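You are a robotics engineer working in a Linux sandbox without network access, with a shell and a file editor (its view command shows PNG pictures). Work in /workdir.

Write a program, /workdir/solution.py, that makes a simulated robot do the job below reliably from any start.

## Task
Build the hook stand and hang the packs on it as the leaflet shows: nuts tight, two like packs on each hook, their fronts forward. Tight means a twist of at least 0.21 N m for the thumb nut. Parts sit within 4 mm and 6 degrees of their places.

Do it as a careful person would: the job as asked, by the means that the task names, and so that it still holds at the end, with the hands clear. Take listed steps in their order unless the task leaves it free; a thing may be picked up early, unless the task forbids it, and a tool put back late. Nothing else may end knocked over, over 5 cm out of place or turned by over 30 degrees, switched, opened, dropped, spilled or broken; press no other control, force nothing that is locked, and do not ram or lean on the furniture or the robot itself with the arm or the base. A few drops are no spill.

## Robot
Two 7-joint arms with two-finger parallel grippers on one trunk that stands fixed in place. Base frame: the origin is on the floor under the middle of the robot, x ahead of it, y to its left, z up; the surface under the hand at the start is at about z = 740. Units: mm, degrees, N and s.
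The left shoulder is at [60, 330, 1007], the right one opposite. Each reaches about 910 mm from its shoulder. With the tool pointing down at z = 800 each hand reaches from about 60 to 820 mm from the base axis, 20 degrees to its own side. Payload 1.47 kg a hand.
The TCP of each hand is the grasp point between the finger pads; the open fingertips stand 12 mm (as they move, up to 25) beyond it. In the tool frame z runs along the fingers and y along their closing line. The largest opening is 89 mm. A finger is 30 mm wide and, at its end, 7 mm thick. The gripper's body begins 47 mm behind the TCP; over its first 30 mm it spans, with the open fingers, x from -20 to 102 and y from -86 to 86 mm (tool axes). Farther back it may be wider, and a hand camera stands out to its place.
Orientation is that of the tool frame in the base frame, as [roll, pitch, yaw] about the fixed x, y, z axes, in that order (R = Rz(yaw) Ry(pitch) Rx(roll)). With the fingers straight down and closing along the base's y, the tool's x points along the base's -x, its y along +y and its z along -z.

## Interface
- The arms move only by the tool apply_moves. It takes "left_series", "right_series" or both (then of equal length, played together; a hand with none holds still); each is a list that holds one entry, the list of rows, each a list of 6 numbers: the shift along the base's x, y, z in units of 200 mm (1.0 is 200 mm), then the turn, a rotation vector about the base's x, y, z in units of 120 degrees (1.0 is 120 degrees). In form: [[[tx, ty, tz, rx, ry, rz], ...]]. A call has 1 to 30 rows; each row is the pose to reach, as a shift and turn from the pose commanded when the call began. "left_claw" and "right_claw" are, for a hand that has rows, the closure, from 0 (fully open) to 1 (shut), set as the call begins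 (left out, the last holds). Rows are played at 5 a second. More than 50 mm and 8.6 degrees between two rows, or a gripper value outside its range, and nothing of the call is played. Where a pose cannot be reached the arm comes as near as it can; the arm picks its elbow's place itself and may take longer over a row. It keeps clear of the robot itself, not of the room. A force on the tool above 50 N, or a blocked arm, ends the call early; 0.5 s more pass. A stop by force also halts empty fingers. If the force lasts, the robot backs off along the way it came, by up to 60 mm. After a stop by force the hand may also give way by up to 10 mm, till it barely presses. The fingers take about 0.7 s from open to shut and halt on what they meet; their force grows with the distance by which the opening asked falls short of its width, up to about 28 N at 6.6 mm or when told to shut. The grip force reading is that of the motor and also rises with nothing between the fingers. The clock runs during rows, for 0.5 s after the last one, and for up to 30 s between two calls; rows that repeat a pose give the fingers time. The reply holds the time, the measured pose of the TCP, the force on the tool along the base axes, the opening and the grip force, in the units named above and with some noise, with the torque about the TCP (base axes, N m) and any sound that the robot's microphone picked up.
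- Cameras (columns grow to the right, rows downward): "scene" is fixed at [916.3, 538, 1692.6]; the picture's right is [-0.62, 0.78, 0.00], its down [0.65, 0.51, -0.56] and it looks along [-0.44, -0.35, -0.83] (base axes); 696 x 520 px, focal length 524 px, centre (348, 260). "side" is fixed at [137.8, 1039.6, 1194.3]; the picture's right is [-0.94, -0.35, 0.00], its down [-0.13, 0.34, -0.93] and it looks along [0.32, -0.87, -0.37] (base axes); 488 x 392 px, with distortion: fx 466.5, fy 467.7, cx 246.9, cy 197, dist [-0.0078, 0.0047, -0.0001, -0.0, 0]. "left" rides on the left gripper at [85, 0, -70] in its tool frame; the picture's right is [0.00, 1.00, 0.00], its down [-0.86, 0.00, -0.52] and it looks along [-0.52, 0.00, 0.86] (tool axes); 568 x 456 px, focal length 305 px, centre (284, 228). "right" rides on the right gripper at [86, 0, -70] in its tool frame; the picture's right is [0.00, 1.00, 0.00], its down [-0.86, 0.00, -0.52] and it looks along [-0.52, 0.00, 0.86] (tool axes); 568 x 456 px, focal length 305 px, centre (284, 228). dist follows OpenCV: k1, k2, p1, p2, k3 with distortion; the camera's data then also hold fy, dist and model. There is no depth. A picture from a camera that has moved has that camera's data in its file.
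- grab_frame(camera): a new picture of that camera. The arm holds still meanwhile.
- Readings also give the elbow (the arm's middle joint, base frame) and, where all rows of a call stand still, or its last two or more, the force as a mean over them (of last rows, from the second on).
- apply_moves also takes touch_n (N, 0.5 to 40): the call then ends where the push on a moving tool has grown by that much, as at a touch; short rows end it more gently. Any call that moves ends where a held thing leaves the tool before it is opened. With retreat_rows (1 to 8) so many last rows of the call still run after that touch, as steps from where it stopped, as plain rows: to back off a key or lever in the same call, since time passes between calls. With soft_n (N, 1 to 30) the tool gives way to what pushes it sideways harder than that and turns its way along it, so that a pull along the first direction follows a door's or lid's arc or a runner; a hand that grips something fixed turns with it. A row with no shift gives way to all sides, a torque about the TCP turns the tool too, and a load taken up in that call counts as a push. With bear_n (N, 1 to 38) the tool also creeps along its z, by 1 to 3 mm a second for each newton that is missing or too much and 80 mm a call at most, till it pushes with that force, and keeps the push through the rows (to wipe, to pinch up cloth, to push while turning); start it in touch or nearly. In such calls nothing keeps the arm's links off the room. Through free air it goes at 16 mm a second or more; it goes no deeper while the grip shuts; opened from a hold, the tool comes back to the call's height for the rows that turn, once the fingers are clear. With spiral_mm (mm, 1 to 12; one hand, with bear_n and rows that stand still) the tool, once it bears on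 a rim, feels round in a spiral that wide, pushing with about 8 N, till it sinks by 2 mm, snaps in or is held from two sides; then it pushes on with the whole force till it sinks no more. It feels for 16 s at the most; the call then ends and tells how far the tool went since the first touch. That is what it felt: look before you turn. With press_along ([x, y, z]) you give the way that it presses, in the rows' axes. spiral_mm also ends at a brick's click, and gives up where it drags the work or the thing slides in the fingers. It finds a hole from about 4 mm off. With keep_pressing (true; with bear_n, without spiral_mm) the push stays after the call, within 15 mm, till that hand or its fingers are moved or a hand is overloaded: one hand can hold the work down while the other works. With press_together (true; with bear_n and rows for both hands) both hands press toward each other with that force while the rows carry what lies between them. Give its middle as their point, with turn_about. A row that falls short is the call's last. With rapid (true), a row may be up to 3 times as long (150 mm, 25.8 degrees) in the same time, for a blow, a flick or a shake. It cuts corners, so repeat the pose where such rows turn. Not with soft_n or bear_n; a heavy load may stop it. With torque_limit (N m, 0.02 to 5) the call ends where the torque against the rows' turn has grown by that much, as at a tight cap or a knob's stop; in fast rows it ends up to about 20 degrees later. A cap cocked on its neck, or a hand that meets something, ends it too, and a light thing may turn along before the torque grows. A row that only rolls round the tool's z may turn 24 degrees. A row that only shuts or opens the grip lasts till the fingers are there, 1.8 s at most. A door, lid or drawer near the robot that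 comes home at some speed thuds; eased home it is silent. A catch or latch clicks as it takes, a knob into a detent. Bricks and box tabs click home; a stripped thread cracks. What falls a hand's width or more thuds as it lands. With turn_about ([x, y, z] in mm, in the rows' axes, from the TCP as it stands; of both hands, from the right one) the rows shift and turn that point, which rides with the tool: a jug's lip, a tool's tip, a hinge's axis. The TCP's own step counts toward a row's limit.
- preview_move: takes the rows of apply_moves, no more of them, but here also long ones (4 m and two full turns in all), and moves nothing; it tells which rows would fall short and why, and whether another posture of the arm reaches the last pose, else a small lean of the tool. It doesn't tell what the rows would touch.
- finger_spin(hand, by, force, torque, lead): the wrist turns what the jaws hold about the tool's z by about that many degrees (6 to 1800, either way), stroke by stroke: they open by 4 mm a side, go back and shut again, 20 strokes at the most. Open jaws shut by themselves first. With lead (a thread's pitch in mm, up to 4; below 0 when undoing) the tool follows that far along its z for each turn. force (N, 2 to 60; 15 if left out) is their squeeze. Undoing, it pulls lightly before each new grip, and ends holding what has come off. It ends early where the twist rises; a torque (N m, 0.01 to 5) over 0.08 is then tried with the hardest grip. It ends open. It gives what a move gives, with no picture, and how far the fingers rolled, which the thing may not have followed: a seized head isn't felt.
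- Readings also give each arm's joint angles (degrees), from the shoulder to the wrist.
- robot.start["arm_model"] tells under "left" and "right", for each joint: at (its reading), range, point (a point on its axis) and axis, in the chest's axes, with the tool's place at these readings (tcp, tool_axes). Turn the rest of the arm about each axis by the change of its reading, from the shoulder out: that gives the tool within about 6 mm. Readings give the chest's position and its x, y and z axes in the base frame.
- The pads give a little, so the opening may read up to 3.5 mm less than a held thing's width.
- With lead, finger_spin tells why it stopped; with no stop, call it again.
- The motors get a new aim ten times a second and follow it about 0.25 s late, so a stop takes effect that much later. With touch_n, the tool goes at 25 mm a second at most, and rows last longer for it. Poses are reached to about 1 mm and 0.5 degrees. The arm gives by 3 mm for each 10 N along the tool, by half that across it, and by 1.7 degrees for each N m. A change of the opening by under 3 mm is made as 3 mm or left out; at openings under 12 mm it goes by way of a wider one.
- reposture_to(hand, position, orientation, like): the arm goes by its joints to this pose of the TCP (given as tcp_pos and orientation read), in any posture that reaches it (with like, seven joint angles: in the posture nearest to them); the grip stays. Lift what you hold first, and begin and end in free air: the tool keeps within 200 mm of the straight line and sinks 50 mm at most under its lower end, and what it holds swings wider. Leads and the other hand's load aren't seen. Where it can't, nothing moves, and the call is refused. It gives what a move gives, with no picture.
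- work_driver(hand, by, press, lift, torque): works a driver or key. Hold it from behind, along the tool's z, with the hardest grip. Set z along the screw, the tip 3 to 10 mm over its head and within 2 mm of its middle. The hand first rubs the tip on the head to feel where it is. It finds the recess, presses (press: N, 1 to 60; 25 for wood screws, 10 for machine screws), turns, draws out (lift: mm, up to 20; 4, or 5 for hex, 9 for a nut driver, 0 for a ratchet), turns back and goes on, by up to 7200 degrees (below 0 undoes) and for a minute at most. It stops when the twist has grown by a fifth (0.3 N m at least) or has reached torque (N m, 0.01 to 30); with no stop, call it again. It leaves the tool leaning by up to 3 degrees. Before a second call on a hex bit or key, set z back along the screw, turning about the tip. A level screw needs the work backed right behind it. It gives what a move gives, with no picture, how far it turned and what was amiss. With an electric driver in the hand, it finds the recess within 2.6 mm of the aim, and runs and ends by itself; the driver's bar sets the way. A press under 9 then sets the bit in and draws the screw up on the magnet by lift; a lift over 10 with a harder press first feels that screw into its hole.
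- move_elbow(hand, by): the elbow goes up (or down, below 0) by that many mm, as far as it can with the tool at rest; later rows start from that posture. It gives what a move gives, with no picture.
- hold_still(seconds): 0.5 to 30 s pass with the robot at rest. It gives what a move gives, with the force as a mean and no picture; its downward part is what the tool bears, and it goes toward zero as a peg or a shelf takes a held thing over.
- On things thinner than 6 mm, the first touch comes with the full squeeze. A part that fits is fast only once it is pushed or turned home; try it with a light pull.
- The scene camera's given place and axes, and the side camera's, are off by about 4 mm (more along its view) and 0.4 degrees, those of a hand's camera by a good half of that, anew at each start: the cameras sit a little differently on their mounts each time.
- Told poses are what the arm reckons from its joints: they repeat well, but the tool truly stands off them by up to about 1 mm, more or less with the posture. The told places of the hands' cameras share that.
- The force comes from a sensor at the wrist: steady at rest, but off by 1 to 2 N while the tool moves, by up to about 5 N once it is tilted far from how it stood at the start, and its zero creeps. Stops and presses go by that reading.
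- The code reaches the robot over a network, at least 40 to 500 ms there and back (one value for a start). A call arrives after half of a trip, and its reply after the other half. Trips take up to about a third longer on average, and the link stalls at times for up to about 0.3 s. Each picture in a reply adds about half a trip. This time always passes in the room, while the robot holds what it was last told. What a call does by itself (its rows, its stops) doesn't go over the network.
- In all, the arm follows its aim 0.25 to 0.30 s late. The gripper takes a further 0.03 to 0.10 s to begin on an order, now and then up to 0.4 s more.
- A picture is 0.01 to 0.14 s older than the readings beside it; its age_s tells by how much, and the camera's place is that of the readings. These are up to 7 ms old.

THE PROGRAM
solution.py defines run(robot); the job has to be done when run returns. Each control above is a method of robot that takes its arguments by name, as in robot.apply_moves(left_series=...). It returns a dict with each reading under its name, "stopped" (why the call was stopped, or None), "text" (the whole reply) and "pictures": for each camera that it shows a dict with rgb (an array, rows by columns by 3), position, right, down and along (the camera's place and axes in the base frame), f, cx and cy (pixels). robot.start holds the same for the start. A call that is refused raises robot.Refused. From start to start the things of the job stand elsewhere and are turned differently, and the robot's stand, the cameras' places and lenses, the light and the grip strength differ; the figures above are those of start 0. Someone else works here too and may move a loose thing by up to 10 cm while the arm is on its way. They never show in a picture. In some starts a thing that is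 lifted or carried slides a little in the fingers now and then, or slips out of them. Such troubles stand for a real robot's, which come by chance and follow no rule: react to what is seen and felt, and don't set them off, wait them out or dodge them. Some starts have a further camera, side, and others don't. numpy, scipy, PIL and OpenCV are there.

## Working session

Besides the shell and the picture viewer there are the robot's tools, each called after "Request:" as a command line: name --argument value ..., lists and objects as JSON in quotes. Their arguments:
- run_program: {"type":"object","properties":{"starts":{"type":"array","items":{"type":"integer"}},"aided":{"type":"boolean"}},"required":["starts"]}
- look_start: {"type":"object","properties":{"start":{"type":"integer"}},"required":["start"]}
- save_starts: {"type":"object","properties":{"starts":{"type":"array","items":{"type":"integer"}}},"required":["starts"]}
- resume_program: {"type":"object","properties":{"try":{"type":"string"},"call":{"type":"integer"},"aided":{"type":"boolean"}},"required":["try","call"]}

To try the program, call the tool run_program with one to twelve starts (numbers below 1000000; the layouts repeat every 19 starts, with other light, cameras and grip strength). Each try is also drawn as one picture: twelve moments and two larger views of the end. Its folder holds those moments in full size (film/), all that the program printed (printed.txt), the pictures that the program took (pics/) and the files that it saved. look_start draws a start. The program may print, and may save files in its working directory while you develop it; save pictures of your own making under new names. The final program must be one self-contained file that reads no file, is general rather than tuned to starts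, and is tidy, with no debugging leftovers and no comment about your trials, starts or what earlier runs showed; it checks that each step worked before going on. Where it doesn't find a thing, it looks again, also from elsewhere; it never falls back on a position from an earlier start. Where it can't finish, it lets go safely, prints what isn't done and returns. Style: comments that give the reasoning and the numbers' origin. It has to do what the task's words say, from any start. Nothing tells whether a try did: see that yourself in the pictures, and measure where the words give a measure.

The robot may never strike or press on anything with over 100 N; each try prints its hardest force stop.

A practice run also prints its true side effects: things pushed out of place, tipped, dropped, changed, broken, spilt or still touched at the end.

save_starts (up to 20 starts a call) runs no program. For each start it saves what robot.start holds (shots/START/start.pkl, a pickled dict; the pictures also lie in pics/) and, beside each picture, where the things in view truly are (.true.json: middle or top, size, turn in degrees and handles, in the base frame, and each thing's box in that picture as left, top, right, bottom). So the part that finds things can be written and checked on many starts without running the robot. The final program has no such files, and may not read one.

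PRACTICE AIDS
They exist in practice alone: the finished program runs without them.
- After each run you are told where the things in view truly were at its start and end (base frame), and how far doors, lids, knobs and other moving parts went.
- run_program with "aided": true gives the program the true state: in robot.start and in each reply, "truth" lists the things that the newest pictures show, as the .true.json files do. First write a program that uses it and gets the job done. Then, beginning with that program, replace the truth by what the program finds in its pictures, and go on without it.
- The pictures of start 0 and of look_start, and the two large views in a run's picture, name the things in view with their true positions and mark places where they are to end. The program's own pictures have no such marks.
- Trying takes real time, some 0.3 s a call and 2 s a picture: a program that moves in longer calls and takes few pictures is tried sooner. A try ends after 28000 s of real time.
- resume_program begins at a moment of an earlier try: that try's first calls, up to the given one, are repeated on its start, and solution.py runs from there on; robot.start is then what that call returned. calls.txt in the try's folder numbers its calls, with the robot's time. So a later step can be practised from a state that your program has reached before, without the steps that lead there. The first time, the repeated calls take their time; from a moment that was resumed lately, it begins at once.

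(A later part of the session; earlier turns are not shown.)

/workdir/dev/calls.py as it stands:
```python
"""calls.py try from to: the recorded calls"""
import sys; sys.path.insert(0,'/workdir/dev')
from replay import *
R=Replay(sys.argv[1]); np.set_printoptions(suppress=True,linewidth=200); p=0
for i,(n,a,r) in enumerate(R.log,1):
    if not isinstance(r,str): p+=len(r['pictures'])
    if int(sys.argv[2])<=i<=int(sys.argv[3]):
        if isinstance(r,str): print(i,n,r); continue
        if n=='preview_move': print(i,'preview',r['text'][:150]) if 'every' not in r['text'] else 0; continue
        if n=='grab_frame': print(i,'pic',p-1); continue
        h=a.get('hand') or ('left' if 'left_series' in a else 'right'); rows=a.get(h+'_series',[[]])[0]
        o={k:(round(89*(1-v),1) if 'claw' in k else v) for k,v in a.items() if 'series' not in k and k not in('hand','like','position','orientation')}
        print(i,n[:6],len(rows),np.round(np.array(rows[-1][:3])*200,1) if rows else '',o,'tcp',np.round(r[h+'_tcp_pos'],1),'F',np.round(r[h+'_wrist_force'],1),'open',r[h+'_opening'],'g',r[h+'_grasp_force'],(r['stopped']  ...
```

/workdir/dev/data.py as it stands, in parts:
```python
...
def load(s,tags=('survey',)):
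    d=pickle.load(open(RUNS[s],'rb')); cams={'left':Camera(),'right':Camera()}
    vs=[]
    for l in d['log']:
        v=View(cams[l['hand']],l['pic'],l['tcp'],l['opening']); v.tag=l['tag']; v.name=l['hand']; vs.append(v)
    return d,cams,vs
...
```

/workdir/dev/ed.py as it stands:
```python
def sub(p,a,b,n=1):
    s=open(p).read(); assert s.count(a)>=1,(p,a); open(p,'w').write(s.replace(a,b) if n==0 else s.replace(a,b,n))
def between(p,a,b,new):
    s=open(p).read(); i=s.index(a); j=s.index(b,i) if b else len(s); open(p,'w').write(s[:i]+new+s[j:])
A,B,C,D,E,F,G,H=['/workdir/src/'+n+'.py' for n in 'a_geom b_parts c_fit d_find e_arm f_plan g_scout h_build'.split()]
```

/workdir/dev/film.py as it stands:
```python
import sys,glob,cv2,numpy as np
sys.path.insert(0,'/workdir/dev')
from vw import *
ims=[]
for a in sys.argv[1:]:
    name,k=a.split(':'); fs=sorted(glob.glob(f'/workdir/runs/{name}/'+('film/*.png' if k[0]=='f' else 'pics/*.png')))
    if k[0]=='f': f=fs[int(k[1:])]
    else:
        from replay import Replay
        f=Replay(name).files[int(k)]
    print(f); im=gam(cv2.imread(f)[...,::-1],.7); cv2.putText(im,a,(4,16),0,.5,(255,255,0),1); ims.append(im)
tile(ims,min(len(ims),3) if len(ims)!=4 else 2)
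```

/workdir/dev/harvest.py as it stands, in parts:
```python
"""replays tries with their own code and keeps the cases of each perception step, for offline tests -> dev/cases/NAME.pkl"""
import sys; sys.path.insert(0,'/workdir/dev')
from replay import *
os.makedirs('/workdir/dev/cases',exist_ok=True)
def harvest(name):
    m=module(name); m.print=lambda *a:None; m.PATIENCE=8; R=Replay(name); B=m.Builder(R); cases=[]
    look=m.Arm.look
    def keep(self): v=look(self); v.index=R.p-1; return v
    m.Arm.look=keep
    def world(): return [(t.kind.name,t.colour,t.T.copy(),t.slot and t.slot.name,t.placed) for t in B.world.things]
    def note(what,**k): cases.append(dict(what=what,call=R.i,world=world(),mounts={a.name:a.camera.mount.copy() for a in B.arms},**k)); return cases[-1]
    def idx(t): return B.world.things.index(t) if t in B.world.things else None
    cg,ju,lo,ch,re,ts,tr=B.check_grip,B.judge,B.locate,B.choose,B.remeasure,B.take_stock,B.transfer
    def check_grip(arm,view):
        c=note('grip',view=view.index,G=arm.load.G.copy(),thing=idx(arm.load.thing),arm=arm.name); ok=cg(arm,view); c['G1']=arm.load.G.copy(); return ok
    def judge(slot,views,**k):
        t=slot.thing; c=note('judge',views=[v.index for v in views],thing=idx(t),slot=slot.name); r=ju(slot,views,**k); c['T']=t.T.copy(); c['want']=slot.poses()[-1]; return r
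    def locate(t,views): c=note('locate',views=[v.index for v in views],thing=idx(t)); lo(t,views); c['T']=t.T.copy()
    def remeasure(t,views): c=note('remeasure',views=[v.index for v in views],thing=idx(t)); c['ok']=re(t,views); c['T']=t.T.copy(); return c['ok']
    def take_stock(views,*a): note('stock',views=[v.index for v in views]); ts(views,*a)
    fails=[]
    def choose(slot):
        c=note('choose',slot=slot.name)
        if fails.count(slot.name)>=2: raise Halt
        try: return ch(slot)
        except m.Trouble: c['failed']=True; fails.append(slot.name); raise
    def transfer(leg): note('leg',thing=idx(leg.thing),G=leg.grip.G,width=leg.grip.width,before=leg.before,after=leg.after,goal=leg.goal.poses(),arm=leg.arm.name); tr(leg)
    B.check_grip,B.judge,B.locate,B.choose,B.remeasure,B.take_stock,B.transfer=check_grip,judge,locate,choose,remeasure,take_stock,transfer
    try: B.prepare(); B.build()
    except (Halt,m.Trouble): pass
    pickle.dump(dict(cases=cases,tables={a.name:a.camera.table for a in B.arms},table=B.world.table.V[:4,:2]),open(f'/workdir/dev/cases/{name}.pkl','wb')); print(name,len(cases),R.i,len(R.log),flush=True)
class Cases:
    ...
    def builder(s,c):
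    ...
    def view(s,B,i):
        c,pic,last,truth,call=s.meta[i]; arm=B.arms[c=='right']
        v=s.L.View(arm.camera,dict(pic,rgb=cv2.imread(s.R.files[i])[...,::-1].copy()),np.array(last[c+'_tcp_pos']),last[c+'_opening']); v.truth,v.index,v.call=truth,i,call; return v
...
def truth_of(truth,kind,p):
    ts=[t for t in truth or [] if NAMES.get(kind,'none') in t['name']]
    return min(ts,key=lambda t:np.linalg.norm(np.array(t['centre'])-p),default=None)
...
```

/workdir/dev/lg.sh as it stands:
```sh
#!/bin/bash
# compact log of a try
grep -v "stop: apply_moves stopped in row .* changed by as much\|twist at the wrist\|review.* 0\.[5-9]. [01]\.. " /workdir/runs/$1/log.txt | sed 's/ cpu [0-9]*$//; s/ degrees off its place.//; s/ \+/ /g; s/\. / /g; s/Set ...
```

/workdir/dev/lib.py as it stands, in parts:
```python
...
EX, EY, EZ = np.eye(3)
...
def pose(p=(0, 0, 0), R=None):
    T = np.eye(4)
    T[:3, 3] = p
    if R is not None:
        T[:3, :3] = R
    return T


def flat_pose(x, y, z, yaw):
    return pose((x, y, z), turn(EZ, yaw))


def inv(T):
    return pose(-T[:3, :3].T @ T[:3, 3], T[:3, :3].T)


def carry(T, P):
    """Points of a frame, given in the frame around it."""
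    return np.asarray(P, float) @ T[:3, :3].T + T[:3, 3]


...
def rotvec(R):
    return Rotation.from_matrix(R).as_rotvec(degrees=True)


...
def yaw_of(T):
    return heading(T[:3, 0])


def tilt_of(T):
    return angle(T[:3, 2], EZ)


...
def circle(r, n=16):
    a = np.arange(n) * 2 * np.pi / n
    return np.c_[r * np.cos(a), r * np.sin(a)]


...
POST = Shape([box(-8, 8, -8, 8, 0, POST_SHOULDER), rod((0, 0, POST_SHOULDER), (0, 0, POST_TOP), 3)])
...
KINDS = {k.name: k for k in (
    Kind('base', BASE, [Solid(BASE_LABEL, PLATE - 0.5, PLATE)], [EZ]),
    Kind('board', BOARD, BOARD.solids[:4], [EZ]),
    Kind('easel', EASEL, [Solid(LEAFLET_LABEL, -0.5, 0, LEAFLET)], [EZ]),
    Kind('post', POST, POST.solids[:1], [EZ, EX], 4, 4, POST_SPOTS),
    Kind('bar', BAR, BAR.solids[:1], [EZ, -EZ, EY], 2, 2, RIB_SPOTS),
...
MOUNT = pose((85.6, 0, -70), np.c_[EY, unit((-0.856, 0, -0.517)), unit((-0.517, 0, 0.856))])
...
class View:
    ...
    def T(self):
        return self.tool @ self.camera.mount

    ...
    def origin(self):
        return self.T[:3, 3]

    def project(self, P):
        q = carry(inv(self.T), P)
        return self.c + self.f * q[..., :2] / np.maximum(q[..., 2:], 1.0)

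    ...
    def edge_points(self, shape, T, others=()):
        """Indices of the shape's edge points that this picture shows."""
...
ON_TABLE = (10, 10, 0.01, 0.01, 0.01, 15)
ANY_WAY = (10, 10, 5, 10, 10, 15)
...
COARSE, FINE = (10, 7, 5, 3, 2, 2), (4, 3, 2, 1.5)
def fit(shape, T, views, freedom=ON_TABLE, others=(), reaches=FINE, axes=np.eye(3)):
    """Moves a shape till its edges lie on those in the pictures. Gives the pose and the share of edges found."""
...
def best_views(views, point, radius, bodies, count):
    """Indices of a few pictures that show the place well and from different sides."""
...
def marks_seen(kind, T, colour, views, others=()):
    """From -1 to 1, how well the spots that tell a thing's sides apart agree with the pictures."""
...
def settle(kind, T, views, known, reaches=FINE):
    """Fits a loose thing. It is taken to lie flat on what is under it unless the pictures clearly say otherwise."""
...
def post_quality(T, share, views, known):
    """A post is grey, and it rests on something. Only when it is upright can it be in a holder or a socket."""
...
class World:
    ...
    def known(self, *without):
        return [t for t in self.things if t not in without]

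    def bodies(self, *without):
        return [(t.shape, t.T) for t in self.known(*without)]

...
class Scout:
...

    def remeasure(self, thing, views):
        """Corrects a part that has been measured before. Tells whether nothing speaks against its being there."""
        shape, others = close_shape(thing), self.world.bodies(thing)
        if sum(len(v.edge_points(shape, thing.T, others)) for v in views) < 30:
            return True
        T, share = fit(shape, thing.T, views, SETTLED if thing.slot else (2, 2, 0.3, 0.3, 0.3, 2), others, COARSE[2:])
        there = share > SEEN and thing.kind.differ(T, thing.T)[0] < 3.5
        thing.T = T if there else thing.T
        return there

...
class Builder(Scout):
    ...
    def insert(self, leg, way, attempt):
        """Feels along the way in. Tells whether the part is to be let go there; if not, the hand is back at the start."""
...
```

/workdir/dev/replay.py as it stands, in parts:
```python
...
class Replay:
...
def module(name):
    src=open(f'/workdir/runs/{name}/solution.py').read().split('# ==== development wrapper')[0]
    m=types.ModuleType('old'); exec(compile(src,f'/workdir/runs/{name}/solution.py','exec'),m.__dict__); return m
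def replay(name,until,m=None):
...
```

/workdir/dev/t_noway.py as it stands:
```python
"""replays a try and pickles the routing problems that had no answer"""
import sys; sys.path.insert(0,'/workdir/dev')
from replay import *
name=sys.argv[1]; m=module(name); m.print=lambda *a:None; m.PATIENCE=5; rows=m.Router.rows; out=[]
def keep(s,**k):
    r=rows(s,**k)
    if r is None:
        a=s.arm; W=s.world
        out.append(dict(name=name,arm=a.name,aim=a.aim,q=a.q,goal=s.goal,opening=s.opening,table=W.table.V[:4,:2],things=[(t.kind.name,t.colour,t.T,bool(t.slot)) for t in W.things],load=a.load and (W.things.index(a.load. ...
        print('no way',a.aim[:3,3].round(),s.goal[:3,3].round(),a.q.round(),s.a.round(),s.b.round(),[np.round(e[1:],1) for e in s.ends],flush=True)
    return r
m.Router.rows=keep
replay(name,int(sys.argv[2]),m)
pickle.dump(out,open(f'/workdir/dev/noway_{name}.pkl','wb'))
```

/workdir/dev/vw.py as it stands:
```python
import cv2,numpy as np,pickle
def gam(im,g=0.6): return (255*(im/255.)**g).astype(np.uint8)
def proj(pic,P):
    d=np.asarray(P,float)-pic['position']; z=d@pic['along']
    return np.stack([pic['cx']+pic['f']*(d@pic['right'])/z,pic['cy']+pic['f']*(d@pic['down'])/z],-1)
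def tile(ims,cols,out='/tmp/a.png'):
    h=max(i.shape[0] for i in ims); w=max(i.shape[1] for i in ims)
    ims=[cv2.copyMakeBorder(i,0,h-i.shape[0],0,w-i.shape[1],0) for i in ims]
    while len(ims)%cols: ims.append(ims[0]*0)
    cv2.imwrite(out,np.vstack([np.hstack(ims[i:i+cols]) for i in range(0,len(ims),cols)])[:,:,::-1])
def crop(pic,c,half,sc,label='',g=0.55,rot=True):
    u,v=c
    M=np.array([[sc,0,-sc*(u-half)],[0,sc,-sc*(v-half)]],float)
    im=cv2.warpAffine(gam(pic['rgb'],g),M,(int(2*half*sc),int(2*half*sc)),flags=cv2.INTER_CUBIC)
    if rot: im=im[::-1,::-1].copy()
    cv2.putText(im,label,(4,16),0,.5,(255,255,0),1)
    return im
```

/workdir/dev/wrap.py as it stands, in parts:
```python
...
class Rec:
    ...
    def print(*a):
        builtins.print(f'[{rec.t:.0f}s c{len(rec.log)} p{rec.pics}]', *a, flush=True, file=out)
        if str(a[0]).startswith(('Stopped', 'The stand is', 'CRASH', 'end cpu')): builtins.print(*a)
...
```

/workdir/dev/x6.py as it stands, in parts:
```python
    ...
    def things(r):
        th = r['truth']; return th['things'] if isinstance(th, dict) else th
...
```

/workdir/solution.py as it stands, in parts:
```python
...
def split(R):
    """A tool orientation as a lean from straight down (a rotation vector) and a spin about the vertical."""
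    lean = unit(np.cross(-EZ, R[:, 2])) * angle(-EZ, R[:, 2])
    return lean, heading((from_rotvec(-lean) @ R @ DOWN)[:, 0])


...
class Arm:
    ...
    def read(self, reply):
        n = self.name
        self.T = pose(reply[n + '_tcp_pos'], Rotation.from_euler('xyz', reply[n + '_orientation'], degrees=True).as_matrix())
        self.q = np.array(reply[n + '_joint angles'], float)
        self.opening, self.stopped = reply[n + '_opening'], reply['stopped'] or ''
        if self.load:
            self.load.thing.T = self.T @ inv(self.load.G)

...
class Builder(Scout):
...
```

View /tmp/a.png

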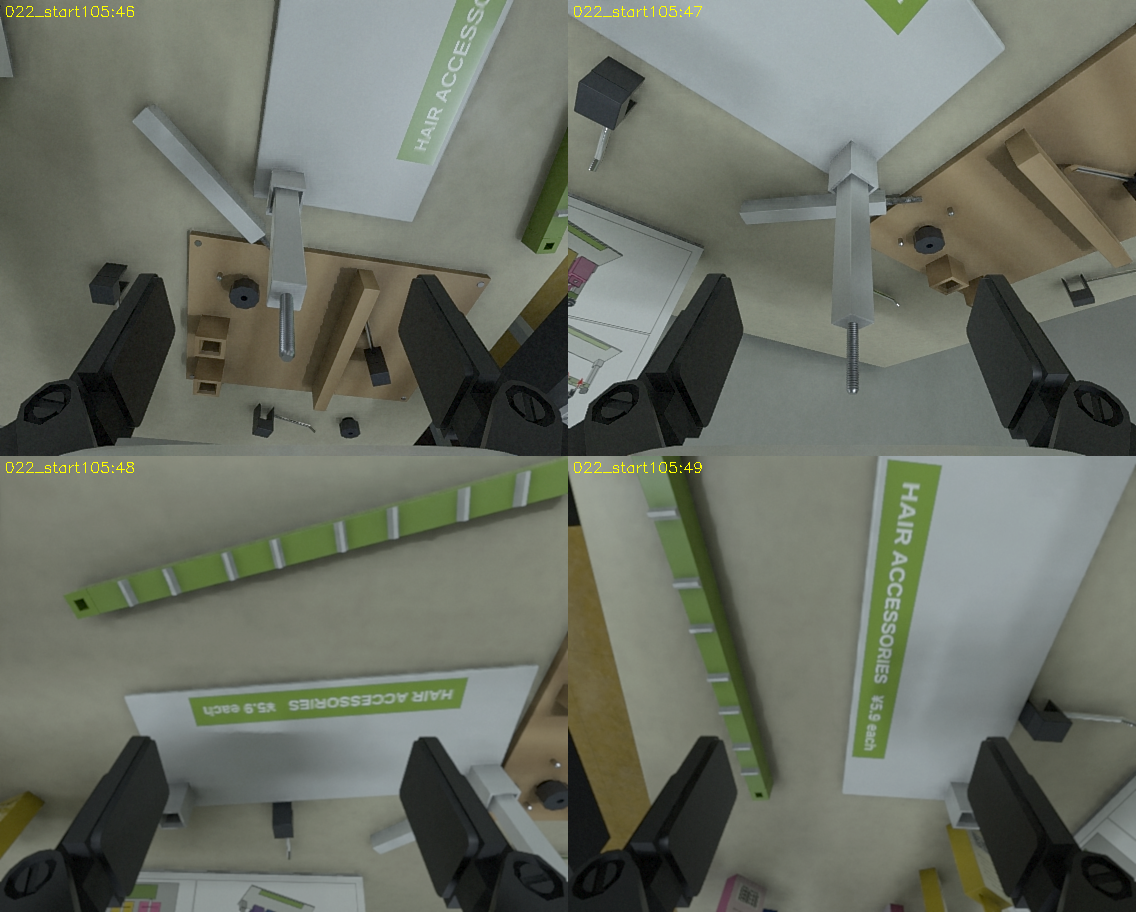

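```bash
cd /workdir && python - <<'EOF'
import sys; sys.path.insert(0,'dev')
from replay import *
np.set_printoptions(suppress=True,linewidth=200)
for name in sorted(os.listdir('runs')):
    if name[:3] not in('018','021','022','016') or not os.path.exists(f'runs/{name}/rec.pkl'): continue
    R=Replay(name); low=[]; prev=-9; short=0
    for i,(n,a,r) in enumerate(R.log,1):
        if isinstance(r,str): continue
        if n=='preview_move' and 'every' not in r['text']: short+=1
        if n=='apply_moves':
            h='left' if 'left_series' in a else 'right'; q=r[h+'_joint angles']
            if q[5]<15:
                if i-prev>8: low.append([i,q[5],q[4]])
                prev=i
                if q[5]<low[-1][1]: low[-1][1:]=q[5],q[4]
    print(name,'short previews',short,[(i,round(a),round(b)) for i,a,b in low], 'repost',sum(n=='reposture_to' for n,a,r in R.log))
EOF
for s in 103 110; do python dev/t_noway.py 022_start$s $([ $s = 103 ] && echo 192 || echo 270) 2>&1 | cut -c1-260; done; python dev/calls.py 022_start103 180 192 | cut -c1-250;  python dev/calls.py 022_start110 255 272 | cut -c1-250
```

```text
016_start1 short previews 0 [] repost 7
016_start10 short previews 0 [(429, 3, -4)] repost 2
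016_start11 short previews 0 [] repost 2
016_start13 short previews 0 [(89, 8, 13)] repost 5
016_start15 short previews 0 [] repost 2
016_start16 short previews 0 [] repost 2
016_start17 short previews 0 [] repost 2
016_start18 short previews 0 [] repost 2
016_start2 short previews 0 [] repost 2
016_start4 short previews 0 [(93, 11, -4), (290, -52, -6)] repost 4
018_start11 short previews 0 [] repost 4
018_start15 short previews 0 [] repost 2
018_start22 short previews 0 [] repost 4
018_start25 short previews 0 [(441, 6, -23)] repost 6
018_start26 short previews 0 [(528, -65, -2)] repost 4
018_start29 short previews 0 [(442, 4, 27)] repost 3
018_start32 short previews 0 [(89, 8, 11)] repost 2
018_start4 short previews 0 [(93, 11, -6), (264, 14, -39), (315, -78, 37), (384, -4, 98)] repost 6
018_start40 short previews 0 [] repost 3
018_start54 short previews 0 [(271, 9, 29), (299, -70, -8)] repost 3
018_start55 short previews 0 [] repost 2
018_start56 short previews 0 [] repost 2
021_start11 short previews 7 [] repost 3
021_start22 short previews 4 [] repost 3
021_start25 short previews 0 [] repost 2
021_start26 short previews 0 [(651, -36, -8)] repost 2
021_start55 short previews 0 [] repost 2
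021_start57 short previews 4 [(366, -11, 13)] repost 3
021_start58 short previews 0 [] repost 2
021_start65 short previews 0 [] repost 2
021_start66 short previews 0 [] repost 2
021_start69 short previews 4 [(104, -19, 55)] repost 3
021_start71 short previews 0 [] repost 2
021_start81 short previews 0 [(309, 14, 136)] repost 2
022_start100 short previews 0 [(355, 11, -88)] repost 2
022_start101 short previews 0 [] repost 2
022_start102 short previews 144 [(197, -75, 153), (221, -75, 153), (236, -75, 153), (251, -75, 150), (266, -94, 163)] repost 2
022_start103 short previews 10 [] repost 3
022_start104 short previews 4 [] repost 3
022_start105 short previews 4 [(179, -2, 12), (235, -56, 38), (670, 8, 44)] repost 3
022_start106 short previews 4 [(239, -18, -28), (825, 7, 114)] repost 3
022_start107 short previews 8 [(104, -14, 49), (164, -13, 15), (265, 9, 42), (425, -56, 15), (435, -52, 19), (529, -72, -7), (817, 5, -82)] repost 4
022_start108 short previews 0 [(181, -2, 1)] repost 2
022_start109 short previews 0 [] repost 2
022_start110 short previews 1 [(263, 15, -65), (684, -7, 2)] repost 3
022_start111 short previews 0 [] repost 2
diverged at 111 grab_frame preview_move
diverged at 201 apply_moves preview_move
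180 apply_ 7 [ 0.  0. 42.] {'touch_n': 8} tcp [610.9 167.  816.3] F [ 0.2 -0.4 -1. ] open 16.0 g 21.5  
181 preview left hand would fall short: row 27, 28, 29, 30 (row 27: joint 1 at its end (1 is at the shoulder); short by 13.0 mm and 2.0 degrees; another posture o
182 preview left hand would fall short: row 26, 27, 28, 29, 30 (row 26: joint 1 at its end (1 is at the shoulder); short by 12.0 mm and 3.0 degrees; another postu
184 apply_ 30 [-145.3 -173.5  150. ] {} tcp [465.7  -6.4 967. ] F [ 0.7  0.  -0.6] open 16.0 g 21.3  
185 apply_ 17 [ -11.1 -157.7  -50.2] {} tcp [ 461.6 -125.8  951.3] F [-0.1 -0.3 -0.6] open 16.0 g 21.8  
186 preview left hand would fall short: row 1, 2, 3, 4 (row 1: joint 1 at its end (1 is at the shoulder); short by 10.0 mm and 2.0 degrees; another posture of the
187 preview left hand would fall short: row 1, 2, 3, 4, 5, 6, 7, 8, 9 (row 1: joint 1 at its end (1 is at the shoulder); short by 19.0 mm and 1.0 degrees; another
188 preview left hand would fall short: row 5, 6, 7, 8 (row 5: joint 1 at its end (1 is at the shoulder); short by 9.0 mm and 1.0 degrees; another posture of the 
189 preview left hand would fall short: row 1, 2, 3, 4, 5, 6, 7, 8, 9, 10, 11, 12, 13, 14, 15, 16, 17 (row 1: joint 1 at its end (1 is at the shoulder); short by 
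191 apply_ 30 [-112.7  -59.1   16.8] {} tcp [ 349.1 -184.4  967.6] F [ 0.7 -0.4 -1. ] open 16.0 g 21.7  
192 apply_ 21 [-66.  -21.9 -74.5] {} tcp [ 283.6 -206.3  893.3] F [ 0.7 -0.2 -1.1] open 16.0 g 21.8  
255 apply_ 21 [-5.5 84.2 -0.5] {'left_claw': 32.0} tcp [558.7 -12.2 882.9] F [-0.8 -0.4  0.5] open 32.4 g 0.0  
256 apply_ 5 [ -1.1   7.7 -60. ] {} tcp [557.3  -4.5 823.2] F [-0.3  0.1  0.4] open 32.4 g 0.0  
257 pic 71
258 apply_ 13 [  0.1 -27.8 -47.7] {'touch_n': 5} tcp [558.3 -32.4 775.3] F [-0.9 -0.2  0.7] open 32.4 g 0.0  
259 apply_ 2 [0. 0. 0.] {'left_claw': 8.0} tcp [558.2 -32.4 775.1] F [-0.8 -0.2  0.6] open 16.0 g 18.4  
260 apply_ 7 [ 0.  0. 42.] {'touch_n': 8} tcp [558.4 -32.1 817.3] F [-0.6 -0.2 -0.4] open 16.0 g 18.1  
262 apply_ 30 [-26.6 -79.3 105. ] {} tcp [ 531.5 -111.2  921.5] F [-1.1  0.1  0.1] open 16.0 g 17.9  
263 apply_ 30 [-42.8 -84.5 -39.1] {} tcp [ 493.  -196.2  894.7] F [-0.9  0.   0.3] open 16.0 g 18.2  
265 apply_ 3 [ -4.6   0.2 -11.7] {} tcp [ 490.8 -196.4  892.1] F [-1.2 -0.6  0. ] open 16.0 g 17.8  
267 apply_ 30 [-131.6  172.3  206.9] {} tcp [ 352.6  -23.2 1078.4] F [-0.4 -0.6 -1. ] open 16.0 g 18.4  
268 repost 0  {} tcp [ 345.   -17.9 1120.4] F [-0.7 -0.7 -0.9] open 16.0 g 17.5  
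270 apply_ 30 [ 166.3  -41.7 -240.3] {} tcp [510.7 -60.3 879.9] F [-1.  -0.1 -0.2] open 16.0 g 18.1  
271 apply_ 23 [102.6  92.6 -74.8] {} tcp [613.7  32.5 805. ] F [-1.9  0.   0. ] open 16.0 g 17.9  
272 apply_ 18 [  0.    0.  -49.7] {'touch_n': 4} tcp [614.4  32.3 775.4] F [-0.9  0.3  0.6] open 16.0 g 18.2 stopped in row 13 (left hand): the force on the tool changed 
```

```bash
cd /workdir && cat dev/wrap_drag.py | cut -c1-220; python dev/film.py 022_start109:44 022_start109:45 022_start109:46 022_start109:47 022_start109:48 022_start109:49
```

```text
_builder_build = Builder.build
def build(self):
    """drags loose things with various leans"""
    for name, tilt, n in (('nut', 0, 0), ('hook', 45, 1), ('nut', 60, 1), ('hook', 0, 2), ('hook', 70, 3), ('bar', 30, 0), ('pack', 0, 0), ('pack', 45, 0)):
        things = sorted(self.all(name), key=lambda t: t.T[0, 3])
        thing = things[n]
        def step():
            self.examine(self.viewer(thing), thing)
            p = self.planner(thing)
            def strokes():
                raised = shifted(thing.T, 2 * EZ)
                return [(0, d) for d in (60 * turn(EZ, a)[:, 0] for a in range(0, 360, 30)) if self.world.gap(thing.shape, line([raised, shifted(raised, d)], 8), [thing]) > 0.3 and self.world.table.distance(thing.middle 
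            p.strokes = strokes
            global TILTS
            TILTS = (tilt,)
            leg = p.drag()
            if not leg: print('no drag', name, tilt); return
            T = thing.T; print('DRAG', name, tilt, T[:3, 3].round(), 'by', leg.away[0].round(), 'up', T[2, :3].round(1)); self.drag(leg)
            print('  went', (thing.T - T)[:3, 3].round(), 'turn', round(apart(T, thing.T)[1]))
        self.attempt(step)
Builder.build = build
/workdir/runs/022_start109/pics/197_left.png
/workdir/runs/022_start109/pics/201_left.png
/workdir/runs/022_start109/pics/205_left.png
/workdir/runs/022_start109/pics/208_left.png
/workdir/runs/022_start109/pics/211_left.png
/workdir/runs/022_start109/pics/214_left.png
```

View /tmp/a.png

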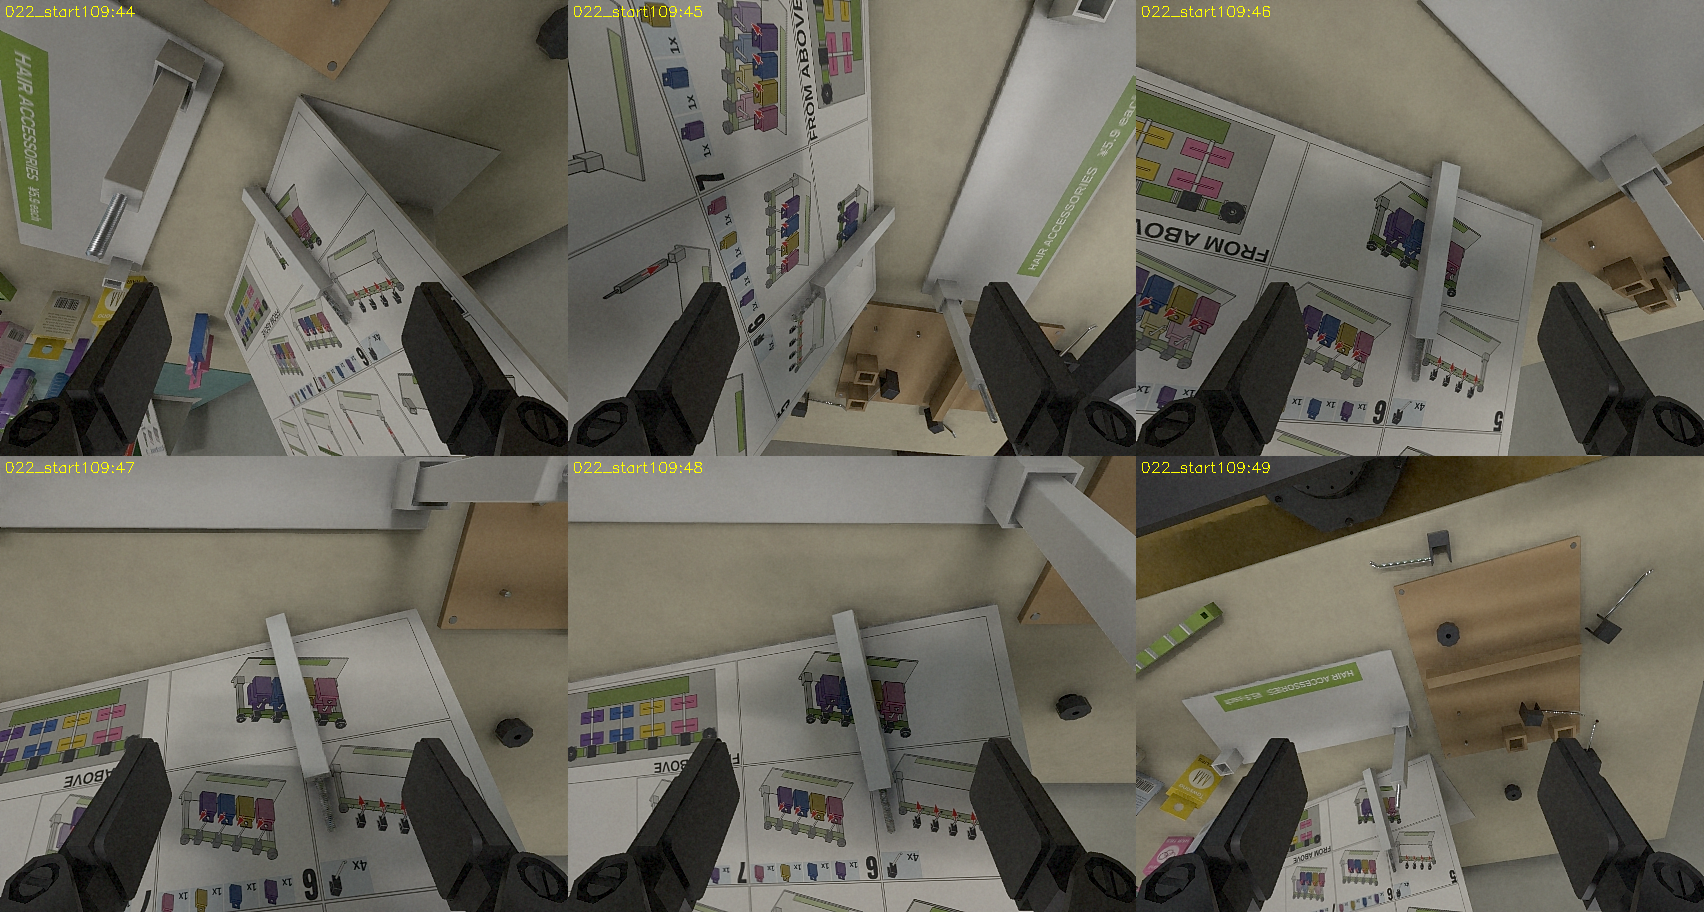

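```bash
cd /workdir && python - <<'EOF'
import sys; sys.path.insert(0,'dev')
from ed import *
sub('dev/replay.py',"""src=open(f'/workdir/runs/{name}/solution.py').read().split('# ==== development wrapper')[0]""","""whole=open(f'/workdir/runs/{name}/solution.py').read(); src=whole.split('# ==== development wrapper')[0]
    if '# ==== stress' in whole: src+=whole[whole.index('# ==== stress'):]""")
sub('dev/harvest.py',"""    def check_grip(arm,view):
        c=note('grip',view=view.index,G=arm.load.G.copy(),thing=idx(arm.load.thing),arm=arm.name); ok=cg(arm,view);""","""    def check_grip(arm,view,*a):
        c=note('grip',view=view.index,G=arm.load.G.copy(),thing=idx(arm.load.thing),arm=arm.name); ok=cg(arm,view,*a);""")
sub('dev/harvest.py',"def harvest(name):","def harvest(name):\n    name,_,until=name.partition(':')")
sub('dev/harvest.py',"R=Replay(name); B=m.Builder(R); cases=[]","R=Replay(name,int(until or 10**9)); B=m.Builder(R); cases=[]")
sub('dev/t_noway.py',"m.PATIENCE=5","m.PATIENCE=8")
EOF
(python dev/harvest.py 022_start109:245 022_start102:300 022_start105:230 > /tmp/h1.txt 2>&1 &); python dev/harvest.py 022_start107:640 > /tmp/h2.txt 2>&1; sleep 30; cat /tmp/h1.txt /tmp/h2.txt; bash dev/lg.sh 022_start107 | sed -n 1,24p;  bash dev/lg.sh 022_start106 | sed -n 1,14p
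```

```text
022_start109 25 245 715
022_start102 35 300 366
022_start107 136 640 1193
[209s c102 p30] examine post: moved 5.2 mm 0 deg, up [ 0 -0 1.]
[209s c102 p30] left post [708 303 748.] -> left post cost 16.9 tilts 45 45 G [ 0 -9 119.]
[243s c106 p31] ! the post or a neighbour has moved.
[250s c112 p33] The post is not where it was.
[250s c112 p33] ! the post has to be sought.
[280s c128 p38] examine post: moved 3.4 mm 1 deg, up [ 0 -0 1.]
[290s c134 p40] left post [708 302 748.] -> left post cost 17.4 tilts 45 45 G [ 0 -9 119.]
[337s c143 p41] FORCED DROP post at [737 240 895.]
[341s c146 p41] ! the post slipped out of the fingers.
[341s c146 p41] The post is not where it was.
[353s c155 p44] The hook is not where it was.
[396s c162 p46] left post [705 233 748.] -> left post cost 25.8 tilts 45 45 G [ 0 19 133.]
[449s c172 p48] FORCED DROP post at [ 704 -220 803.]
[453s c175 p48] ! the post slipped out of the fingers.
[453s c175 p48] The post is not where it was.
[490s c192 p53] The left post sits 0.4 mm and 0.3
[490s c192 p53] left DRAG post [794 251 757.] by [ 0 30 0.]
[538s c207 p55] left DRAG post [795 280 757.] by [16 58 0.]
[579s c220 p57] examine post: moved 45.0 mm 6 deg, up [-1 -0 -0.]
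[579s c220 p57] left DRAG post [805 293 748.] by [-28 106 0.]
[628s c234 p59] examine post: moved 4.6 mm 3 deg, up [-1 0.04 -0.02]
[628s c234 p59] left post [776 401 754.] -> spot cost 18.6 tilts 14 15 G [ 0 -22 -7.]
[661s c247 p62] in hand [1.4 0.1 1.9] [ 0 -2.4 -0 ] True
[674s c257 p64] examine post: moved 4.6 mm 1 deg, up [ 1 -0.01 -0.01]
[145s c99 p30] left post [555 351 748.] -> left post cost 0.1 tilts 0 0 G [ 0 0 123.]
[162s c108 p31] FORCED DROP post at [493 161 852.]
[166s c111 p31] ! the post slipped out of the fingers.
[166s c111 p31] The post is not where it was.
[200s c126 p36] The hook is not where it was.
[219s c141 p41] left post [555 280 748.] -> left post cost 0.3 tilts 0 0 G [ 0 0 123.]
[233s c147 p42] FORCED DROP post at [555 280 762.]
[252s c158 p44] in hand [0 0 0.] [0 0 0.] False
[252s c158 p44] ! the post is not seen in the fingers as it was taken.
[268s c169 p46] examine post: moved 96.4 mm 90 deg, up [-0 1 0.]
[268s c169 p46] left post [713 284 748.] -> spot cost 8.0 tilts 0 0 G [ 0 -25 8.]
[324s c189 p50] left post [753 335 748.] -> left post cost 21.0 tilts 45 45 G [ 0 -26 126.]
[379s c216 p54] The left post sits 0.6 mm and 0.3
[379s c216 p54] left post [466 152 756.] -> spot cost 8.1 tilts 6 8 G [ 0 -26 81.]
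```

```bash
cd /workdir && cat dev/vw.py | head -40; cat > /tmp/t1.py <<'EOF'
import sys; sys.path.insert(0,'/workdir/dev')
from harvest import *
import lib as L
from lib import *
from vw import *
np.set_printoptions(suppress=True,linewidth=200)
C=Cases('022_start107',L); ims=[]
for c in C.cases[:16]:
    if c['what'] in('locate','remeasure') and c['world'][c['thing']][0]=='post':
        B=C.builder(c); t=B.world.things[c['thing']]; vs=[C.view(B,i) for i in c['views']]
        tr=truth_of(vs[0].truth,'post',t.middle)
        print(c['what'],c['views'],'prior',t.T[:3,3].round(1),'res',c['T'][:3,3].round(1) if 'T' in c else None,c.get('ok'),tr and (tr['centre'],tr.get('tilt')),yaw_of(t.T).round())
        for v in vs:
            im=gam(v.rgb,.7).copy(); T=c.get('T',t.T)
            for uv in v.project(carry(T,POST.P[v.edge_points(POST,T,B.world.bodies(t))]))[::2]: cv2.circle(im,np.int32(uv.round()),0,(255,0,0),-1)
            cv2.putText(im,str(v.index),(4,16),0,.5,(255,255,0),1); ims.append(im)
tile(ims[:6],3)
EOF
python /tmp/t1.py
```

```text
import cv2,numpy as np,pickle
def gam(im,g=0.6): return (255*(im/255.)**g).astype(np.uint8)
def proj(pic,P):
    d=np.asarray(P,float)-pic['position']; z=d@pic['along']
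    return np.stack([pic['cx']+pic['f']*(d@pic['right'])/z,pic['cy']+pic['f']*(d@pic['down'])/z],-1)
def tile(ims,cols,out='/tmp/a.png'):
    h=max(i.shape[0] for i in ims); w=max(i.shape[1] for i in ims)
    ims=[cv2.copyMakeBorder(i,0,h-i.shape[0],0,w-i.shape[1],0) for i in ims]
    while len(ims)%cols: ims.append(ims[0]*0)
    cv2.imwrite(out,np.vstack([np.hstack(ims[i:i+cols]) for i in range(0,len(ims),cols)])[:,:,::-1])
def crop(pic,c,half,sc,label='',g=0.55,rot=True):
    u,v=c
    M=np.array([[sc,0,-sc*(u-half)],[0,sc,-sc*(v-half)]],float)
    im=cv2.warpAffine(gam(pic['rgb'],g),M,(int(2*half*sc),int(2*half*sc)),flags=cv2.INTER_CUBIC)
    if rot: im=im[::-1,::-1].copy()
    cv2.putText(im,label,(4,16),0,.5,(255,255,0),1)
    return im
locate [28, 29] prior [704.8 298.6 748. ] res [708.1 302.6 748. ] None ([705.0, 300.0, 827.0], 0) -88.0
remeasure [30] prior [708.1 302.6 748. ] res [708.1 302.6 748. ] False ([705.0, 300.0, 827.0], 0) -88.0
locate [31, 32] prior [708.1 302.6 748. ] res None None ([705.0, 300.0, 827.0], 0) -88.0
locate [36, 37] prior [704.8 229.2 748. ] res [705.1 232.6 748. ] None ([705.0, 230.0, 827.0], 0) -90.0
locate [38, 39] prior [704.6 300.4 748. ] res [708.1 302.1 748.1] None ([705.0, 300.0, 827.0], 0) -88.0
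remeasure [40] prior [708.1 302.1 748.1] res [707.4 302.  748.1] True ([705.0, 300.0, 827.0], 0) -88.0
```

View /tmp/a.png

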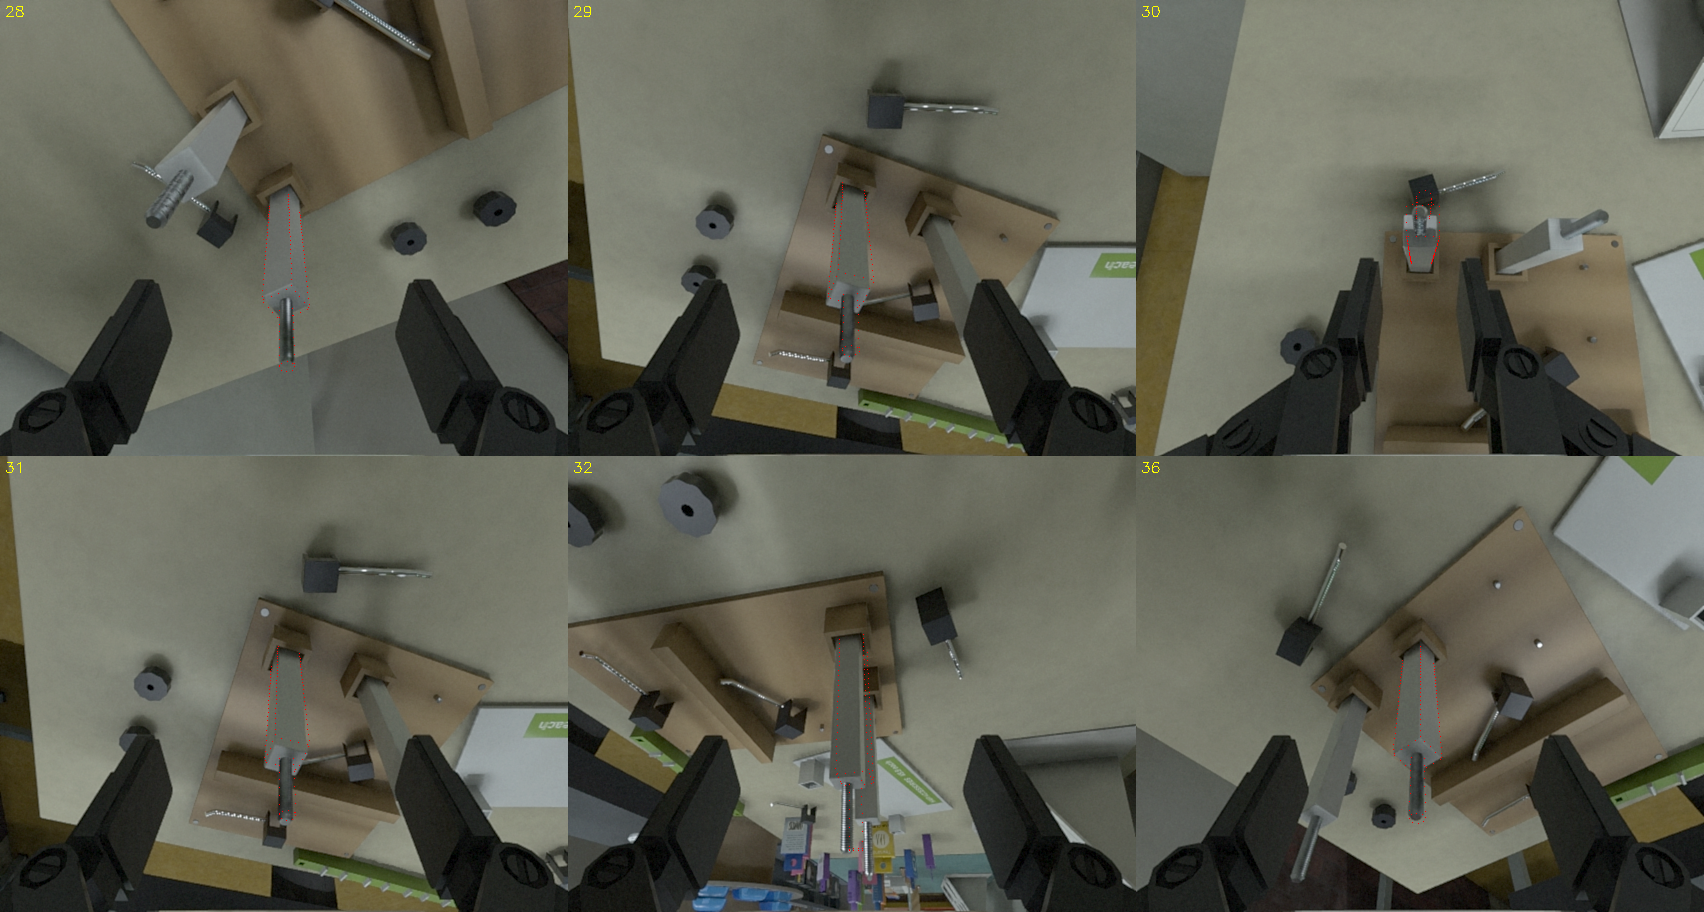

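```bash
cd /workdir && cat > /tmp/t2.py <<'EOF'
import sys; sys.path.insert(0,'/workdir/dev')
from harvest import *
import lib as L
from lib import *
np.set_printoptions(suppress=True,linewidth=200)
for name in sys.argv[1:]:
  C=Cases(name,L); c=C.cases[-1]
  for a,M in c['mounts'].items(): D=inv(MOUNT)@M; print(name,a,D[:3,3].round(1),rotvec(D[:3,:3]).round(2))
  for c in C.cases:
    if c['what'] in('locate',) and 'T' in c and c['world'][c['thing']][0]!='nut':
        k=KINDS[c['world'][c['thing']][0]]; m=C.meta[c['views'][0]]; p=carry(c['T'],k.shape.middle)
        tr=truth_of(m[3],k.name,p)
        if tr: print('  ',m[0],k.name,c['views'],(p-tr['centre']).round(1))
C=Cases('022_start107',L); c=[c for c in C.cases if c['what']=='locate'][0]; B=C.builder(c); t=B.world.things[c['thing']]
T0=flat_pose(705,300,748,-90)
for idx in ([28,29],[38,39],[28],[29],[30],[31],[32],[28,29,30,31,32]):
    vs=[C.view(B,i) for i in idx]
    for fr in (ON_TABLE,ANY_WAY):
        T,s=fit(POST,T0,vs,fr,B.world.bodies(t),COARSE[2:]); print(idx,(carry(T,POST.middle)-carry(T0,POST.middle)).round(1),round(tilt_of(T),1),round(s,2),end=' | ')
    print()
EOF
python /tmp/t2.py 022_start107 022_start102 022_start105 013_start12
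```

```text
022_start107 left [-2.4  2.4 -2.2] [0.19 0.25 0.21]
022_start107 right [ 1.6 -0.2 -3.2] [ 0.23 -0.32  0.47]
   right base [20, 21, 22, 23] [ 0.4 -0.1  2. ]
   left base [24, 25, 26, 27] [0.6 0.6 2. ]
   left post [28, 29] [3.1 2.6 0.5]
   left post [36, 37] [0.1 2.6 0.5]
   left post [38, 39] [0.2 2.1 0.5]
   left post [44, 45] [ 0.3 -0.3 -0.2]
   left post [53, 54] [-0.9 -0.   2. ]
   left post [55, 56] [ 0.5 -1.  -0. ]
   left post [57, 58] [ 0.2 -0.5  4. ]
   left post [62, 63] [-0.7  0.5  1.2]
   right bar [70, 71] [0.6 0.7 0.1]
022_start102 left [ 0.8  0.6 -0.4] [-0.17 -0.18  0.1 ]
022_start102 right [2.2 1.8 0.3] [-0.03 -0.11  0.06]
   right base [20, 21, 22, 23] [ 1.  -0.4  2. ]
   left base [24, 25, 26, 27] [0.4 0.3 2. ]
   left post [28, 29] [-0.3  0.2  0.5]
   left post [34, 35] [-0.1 -0.1 -0.6]
   left post [36, 37] [ 0.4  0.2 -0. ]
   left post [42, 43] [ 0.4 -0.2 -1.6]
   left post [57, 58] [ 0.3  0.  -0. ]
022_start105 left [-1.2  2.3 -1.9] [-0.07  0.   -0.15]
022_start105 right [0.1 1.4 2.4] [ 0.05 -0.03 -0.16]
   right base [20, 21, 22, 23] [0.4 1.2 2. ]
   left base [24, 25, 26, 27] [0.3 0.7 2. ]
   left post [28, 29] [-0.3  0.3  0.5]
   left post [34, 35] [0.  0.6 0.5]
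   left post [36, 37] [0.2 0.2 0.9]
   left post [42, 43] [ 0.1  0.3 -0.9]
   right base [48, 49] [1.1 1.5 2. ]
   right post [53, 54] [-0.   1.6  0.1]
   right post [57, 58] [0.7 0.6 0. ]
013_start12 left [-2.  -2.5  5.2] [-0.01  0.21 -0.28]
013_start12 right [-1.3  0.6  2.7] [-0.07  0.02  0.01]
   right base [20, 21, 22, 23] [ 0.3 -0.3  2. ]
   left base [24, 25, 26, 27] [1.6 0.8 2. ]
   left post [28, 29] [0.2 0.7 0.5]
   left post [34, 35] [0.2 0.7 0.5]
   left bar [40, 41] [ 1.5  0.6 -0.6]
   right hook [71, 72] [ 1.  -0.3 -0.2]
   right hook [77, 78] [ 0.8 -1.  -0.2]
   left hook [85, 86] [ 0.6  0.4 -1.2]
   left hook [87, 88] [ 0.   2.4 -2.2]
   left hook [89, 90] [ 1.3 -0.8 -0.2]
   left hook [101, 102] [ 0.1  0.2 -0.1]
   left hook [105, 106] [ 1.6  0.5 -0.2]
   left hook [111, 112] [-0.7  0.1 -1.1]
   left hook [113, 114] [-0.5  1.  -0.7]
[28, 29] [-0.3  0.2  0. ] 0.0 0.62 | [28, 29] [-0.7  0.   0.5] 0.6 0.68 | 
[38, 39] [-0.6  0.1 -0. ] 0.0 0.61 | [38, 39] [-0.8 -0.1  0.1] 0.3 0.65 | 
[28] [0. 0. 0.] 0.0 0.0 | [28] [0. 0. 0.] 0.0 0.0 | 
[29] [-0.7  0.1 -0. ] 0.0 0.58 | [29] [-0.6  0.1 -0. ] 0.6 0.64 | 
[30] [-1.4  1.9 -0. ] 0.0 0.93 | [30] [-0.6  2.3 -0.4] 1.1 0.95 | 
[31] [ 0.2 -0.2 -0. ] 0.0 0.59 | [31] [-1.1 -0.6 -0.1] 0.8 0.55 | 
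[32] [ 0.6 -1.4 -0. ] 0.0 0.81 | [32] [ 0.2 -3.4 -1.4] 1.3 0.93 | 
[28, 29, 30, 31, 32] [0.8 0.2 0. ] 0.0 0.47 | [28, 29, 30, 31, 32] [0.8 0.2 0.5] 0.5 0.53 | 
```

```bash
cd /workdir && cat > /tmp/t3.py <<'EOF'
import sys; sys.path.insert(0,'/workdir/dev')
from harvest import *
import lib as L
from lib import *
np.set_printoptions(suppress=True,linewidth=200)
C=Cases('022_start107',L); c=[c for c in C.cases if c['what']=='locate' and c['views']==[28,29]][0]; B=C.builder(c); t=B.world.things[c['thing']]
T0=flat_pose(705,300,748,-90); vs=[C.view(B,i) for i in (28,29)]; known=B.world.known(t); others=B.world.bodies(t)
print(t.T.round(2))
for v in vs: print(v.origin.round(),len(v.edge_points(POST,T0,others)),len(v.edge_points(POST,T0)),len(v.edge_points(POST,c['T'],others)))
for T in (T0,t.T,c['T']):
    T,s=settle(t.kind,T,vs,known); print(T[:3,3].round(1),round(s,2),round(post_quality(T,s,vs,known),2),marks_seen(t.kind,T,'grey',vs,others))
T,s=fit(POST,t.T,vs,ANY_WAY,others,COARSE[2:5]); print('first',T[:3,3].round(1),tilt_of(T),s)
for z in range(-15,16,5):
    S=T@pose(z*EZ); S1,s=fit(POST,S,vs,ANY_WAY,others,(3,)); S2,s2=settle(t.kind,S,vs,known); print(z,S1[:3,3].round(1),round(s,2),round(post_quality(S1,s,vs,known),2),'->',S2[:3,3].round(1),round(s2,2),round(post_quality(S2,s2,vs,known),2))
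print(best_views(vs,t.middle,t.kind.radius,others,4))
EOF
python /tmp/t3.py
```

```text
[[  0.03   1.    -0.   704.76]
 [ -1.     0.03  -0.   298.55]
 [ -0.     0.     1.   748.  ]
 [  0.     0.     0.     1.  ]]
[658. 212. 977.] 223 284 224
[795. 335. 977.] 224 285 224
[708.1 302.6 748. ] 0.45 0.22 0.7136975008532979
[708.  302.6 748. ] 0.46 0.23 0.7136170823409347
[707.2 301.3 746. ] 0.52 0.28 0.9564314521717633
first [709.1 304.7 749.9] 3.2973282752166124 0.4139589
-15 [709.6 305.6 734.6] 0.37 0.1 -> [709.9 306.2 734.2] 0.38 0.1
-10 [709.7 305.8 739.5] 0.36 0.1 -> [709.3 305.  739.1] 0.4 0.11
-5 [709.3 305.1 744.9] 0.38 0.19 -> [708.1 302.6 748. ] 0.45 0.22
0 [709.5 305.5 750.1] 0.38 0.18 -> [708.1 302.7 748. ] 0.45 0.22
5 [709.  304.7 754.7] 0.34 0.11 -> [709.8 306.  753.5] 0.36 0.14
10 [709.1 304.8 760.1] 0.33 0.08 -> [709.5 305.5 760.7] 0.34 0.08
15 [708.7 304.2 764.7] 0.34 0.09 -> [709.  304.8 764.9] 0.31 0.09
[np.int64(1), np.int64(0)]
```

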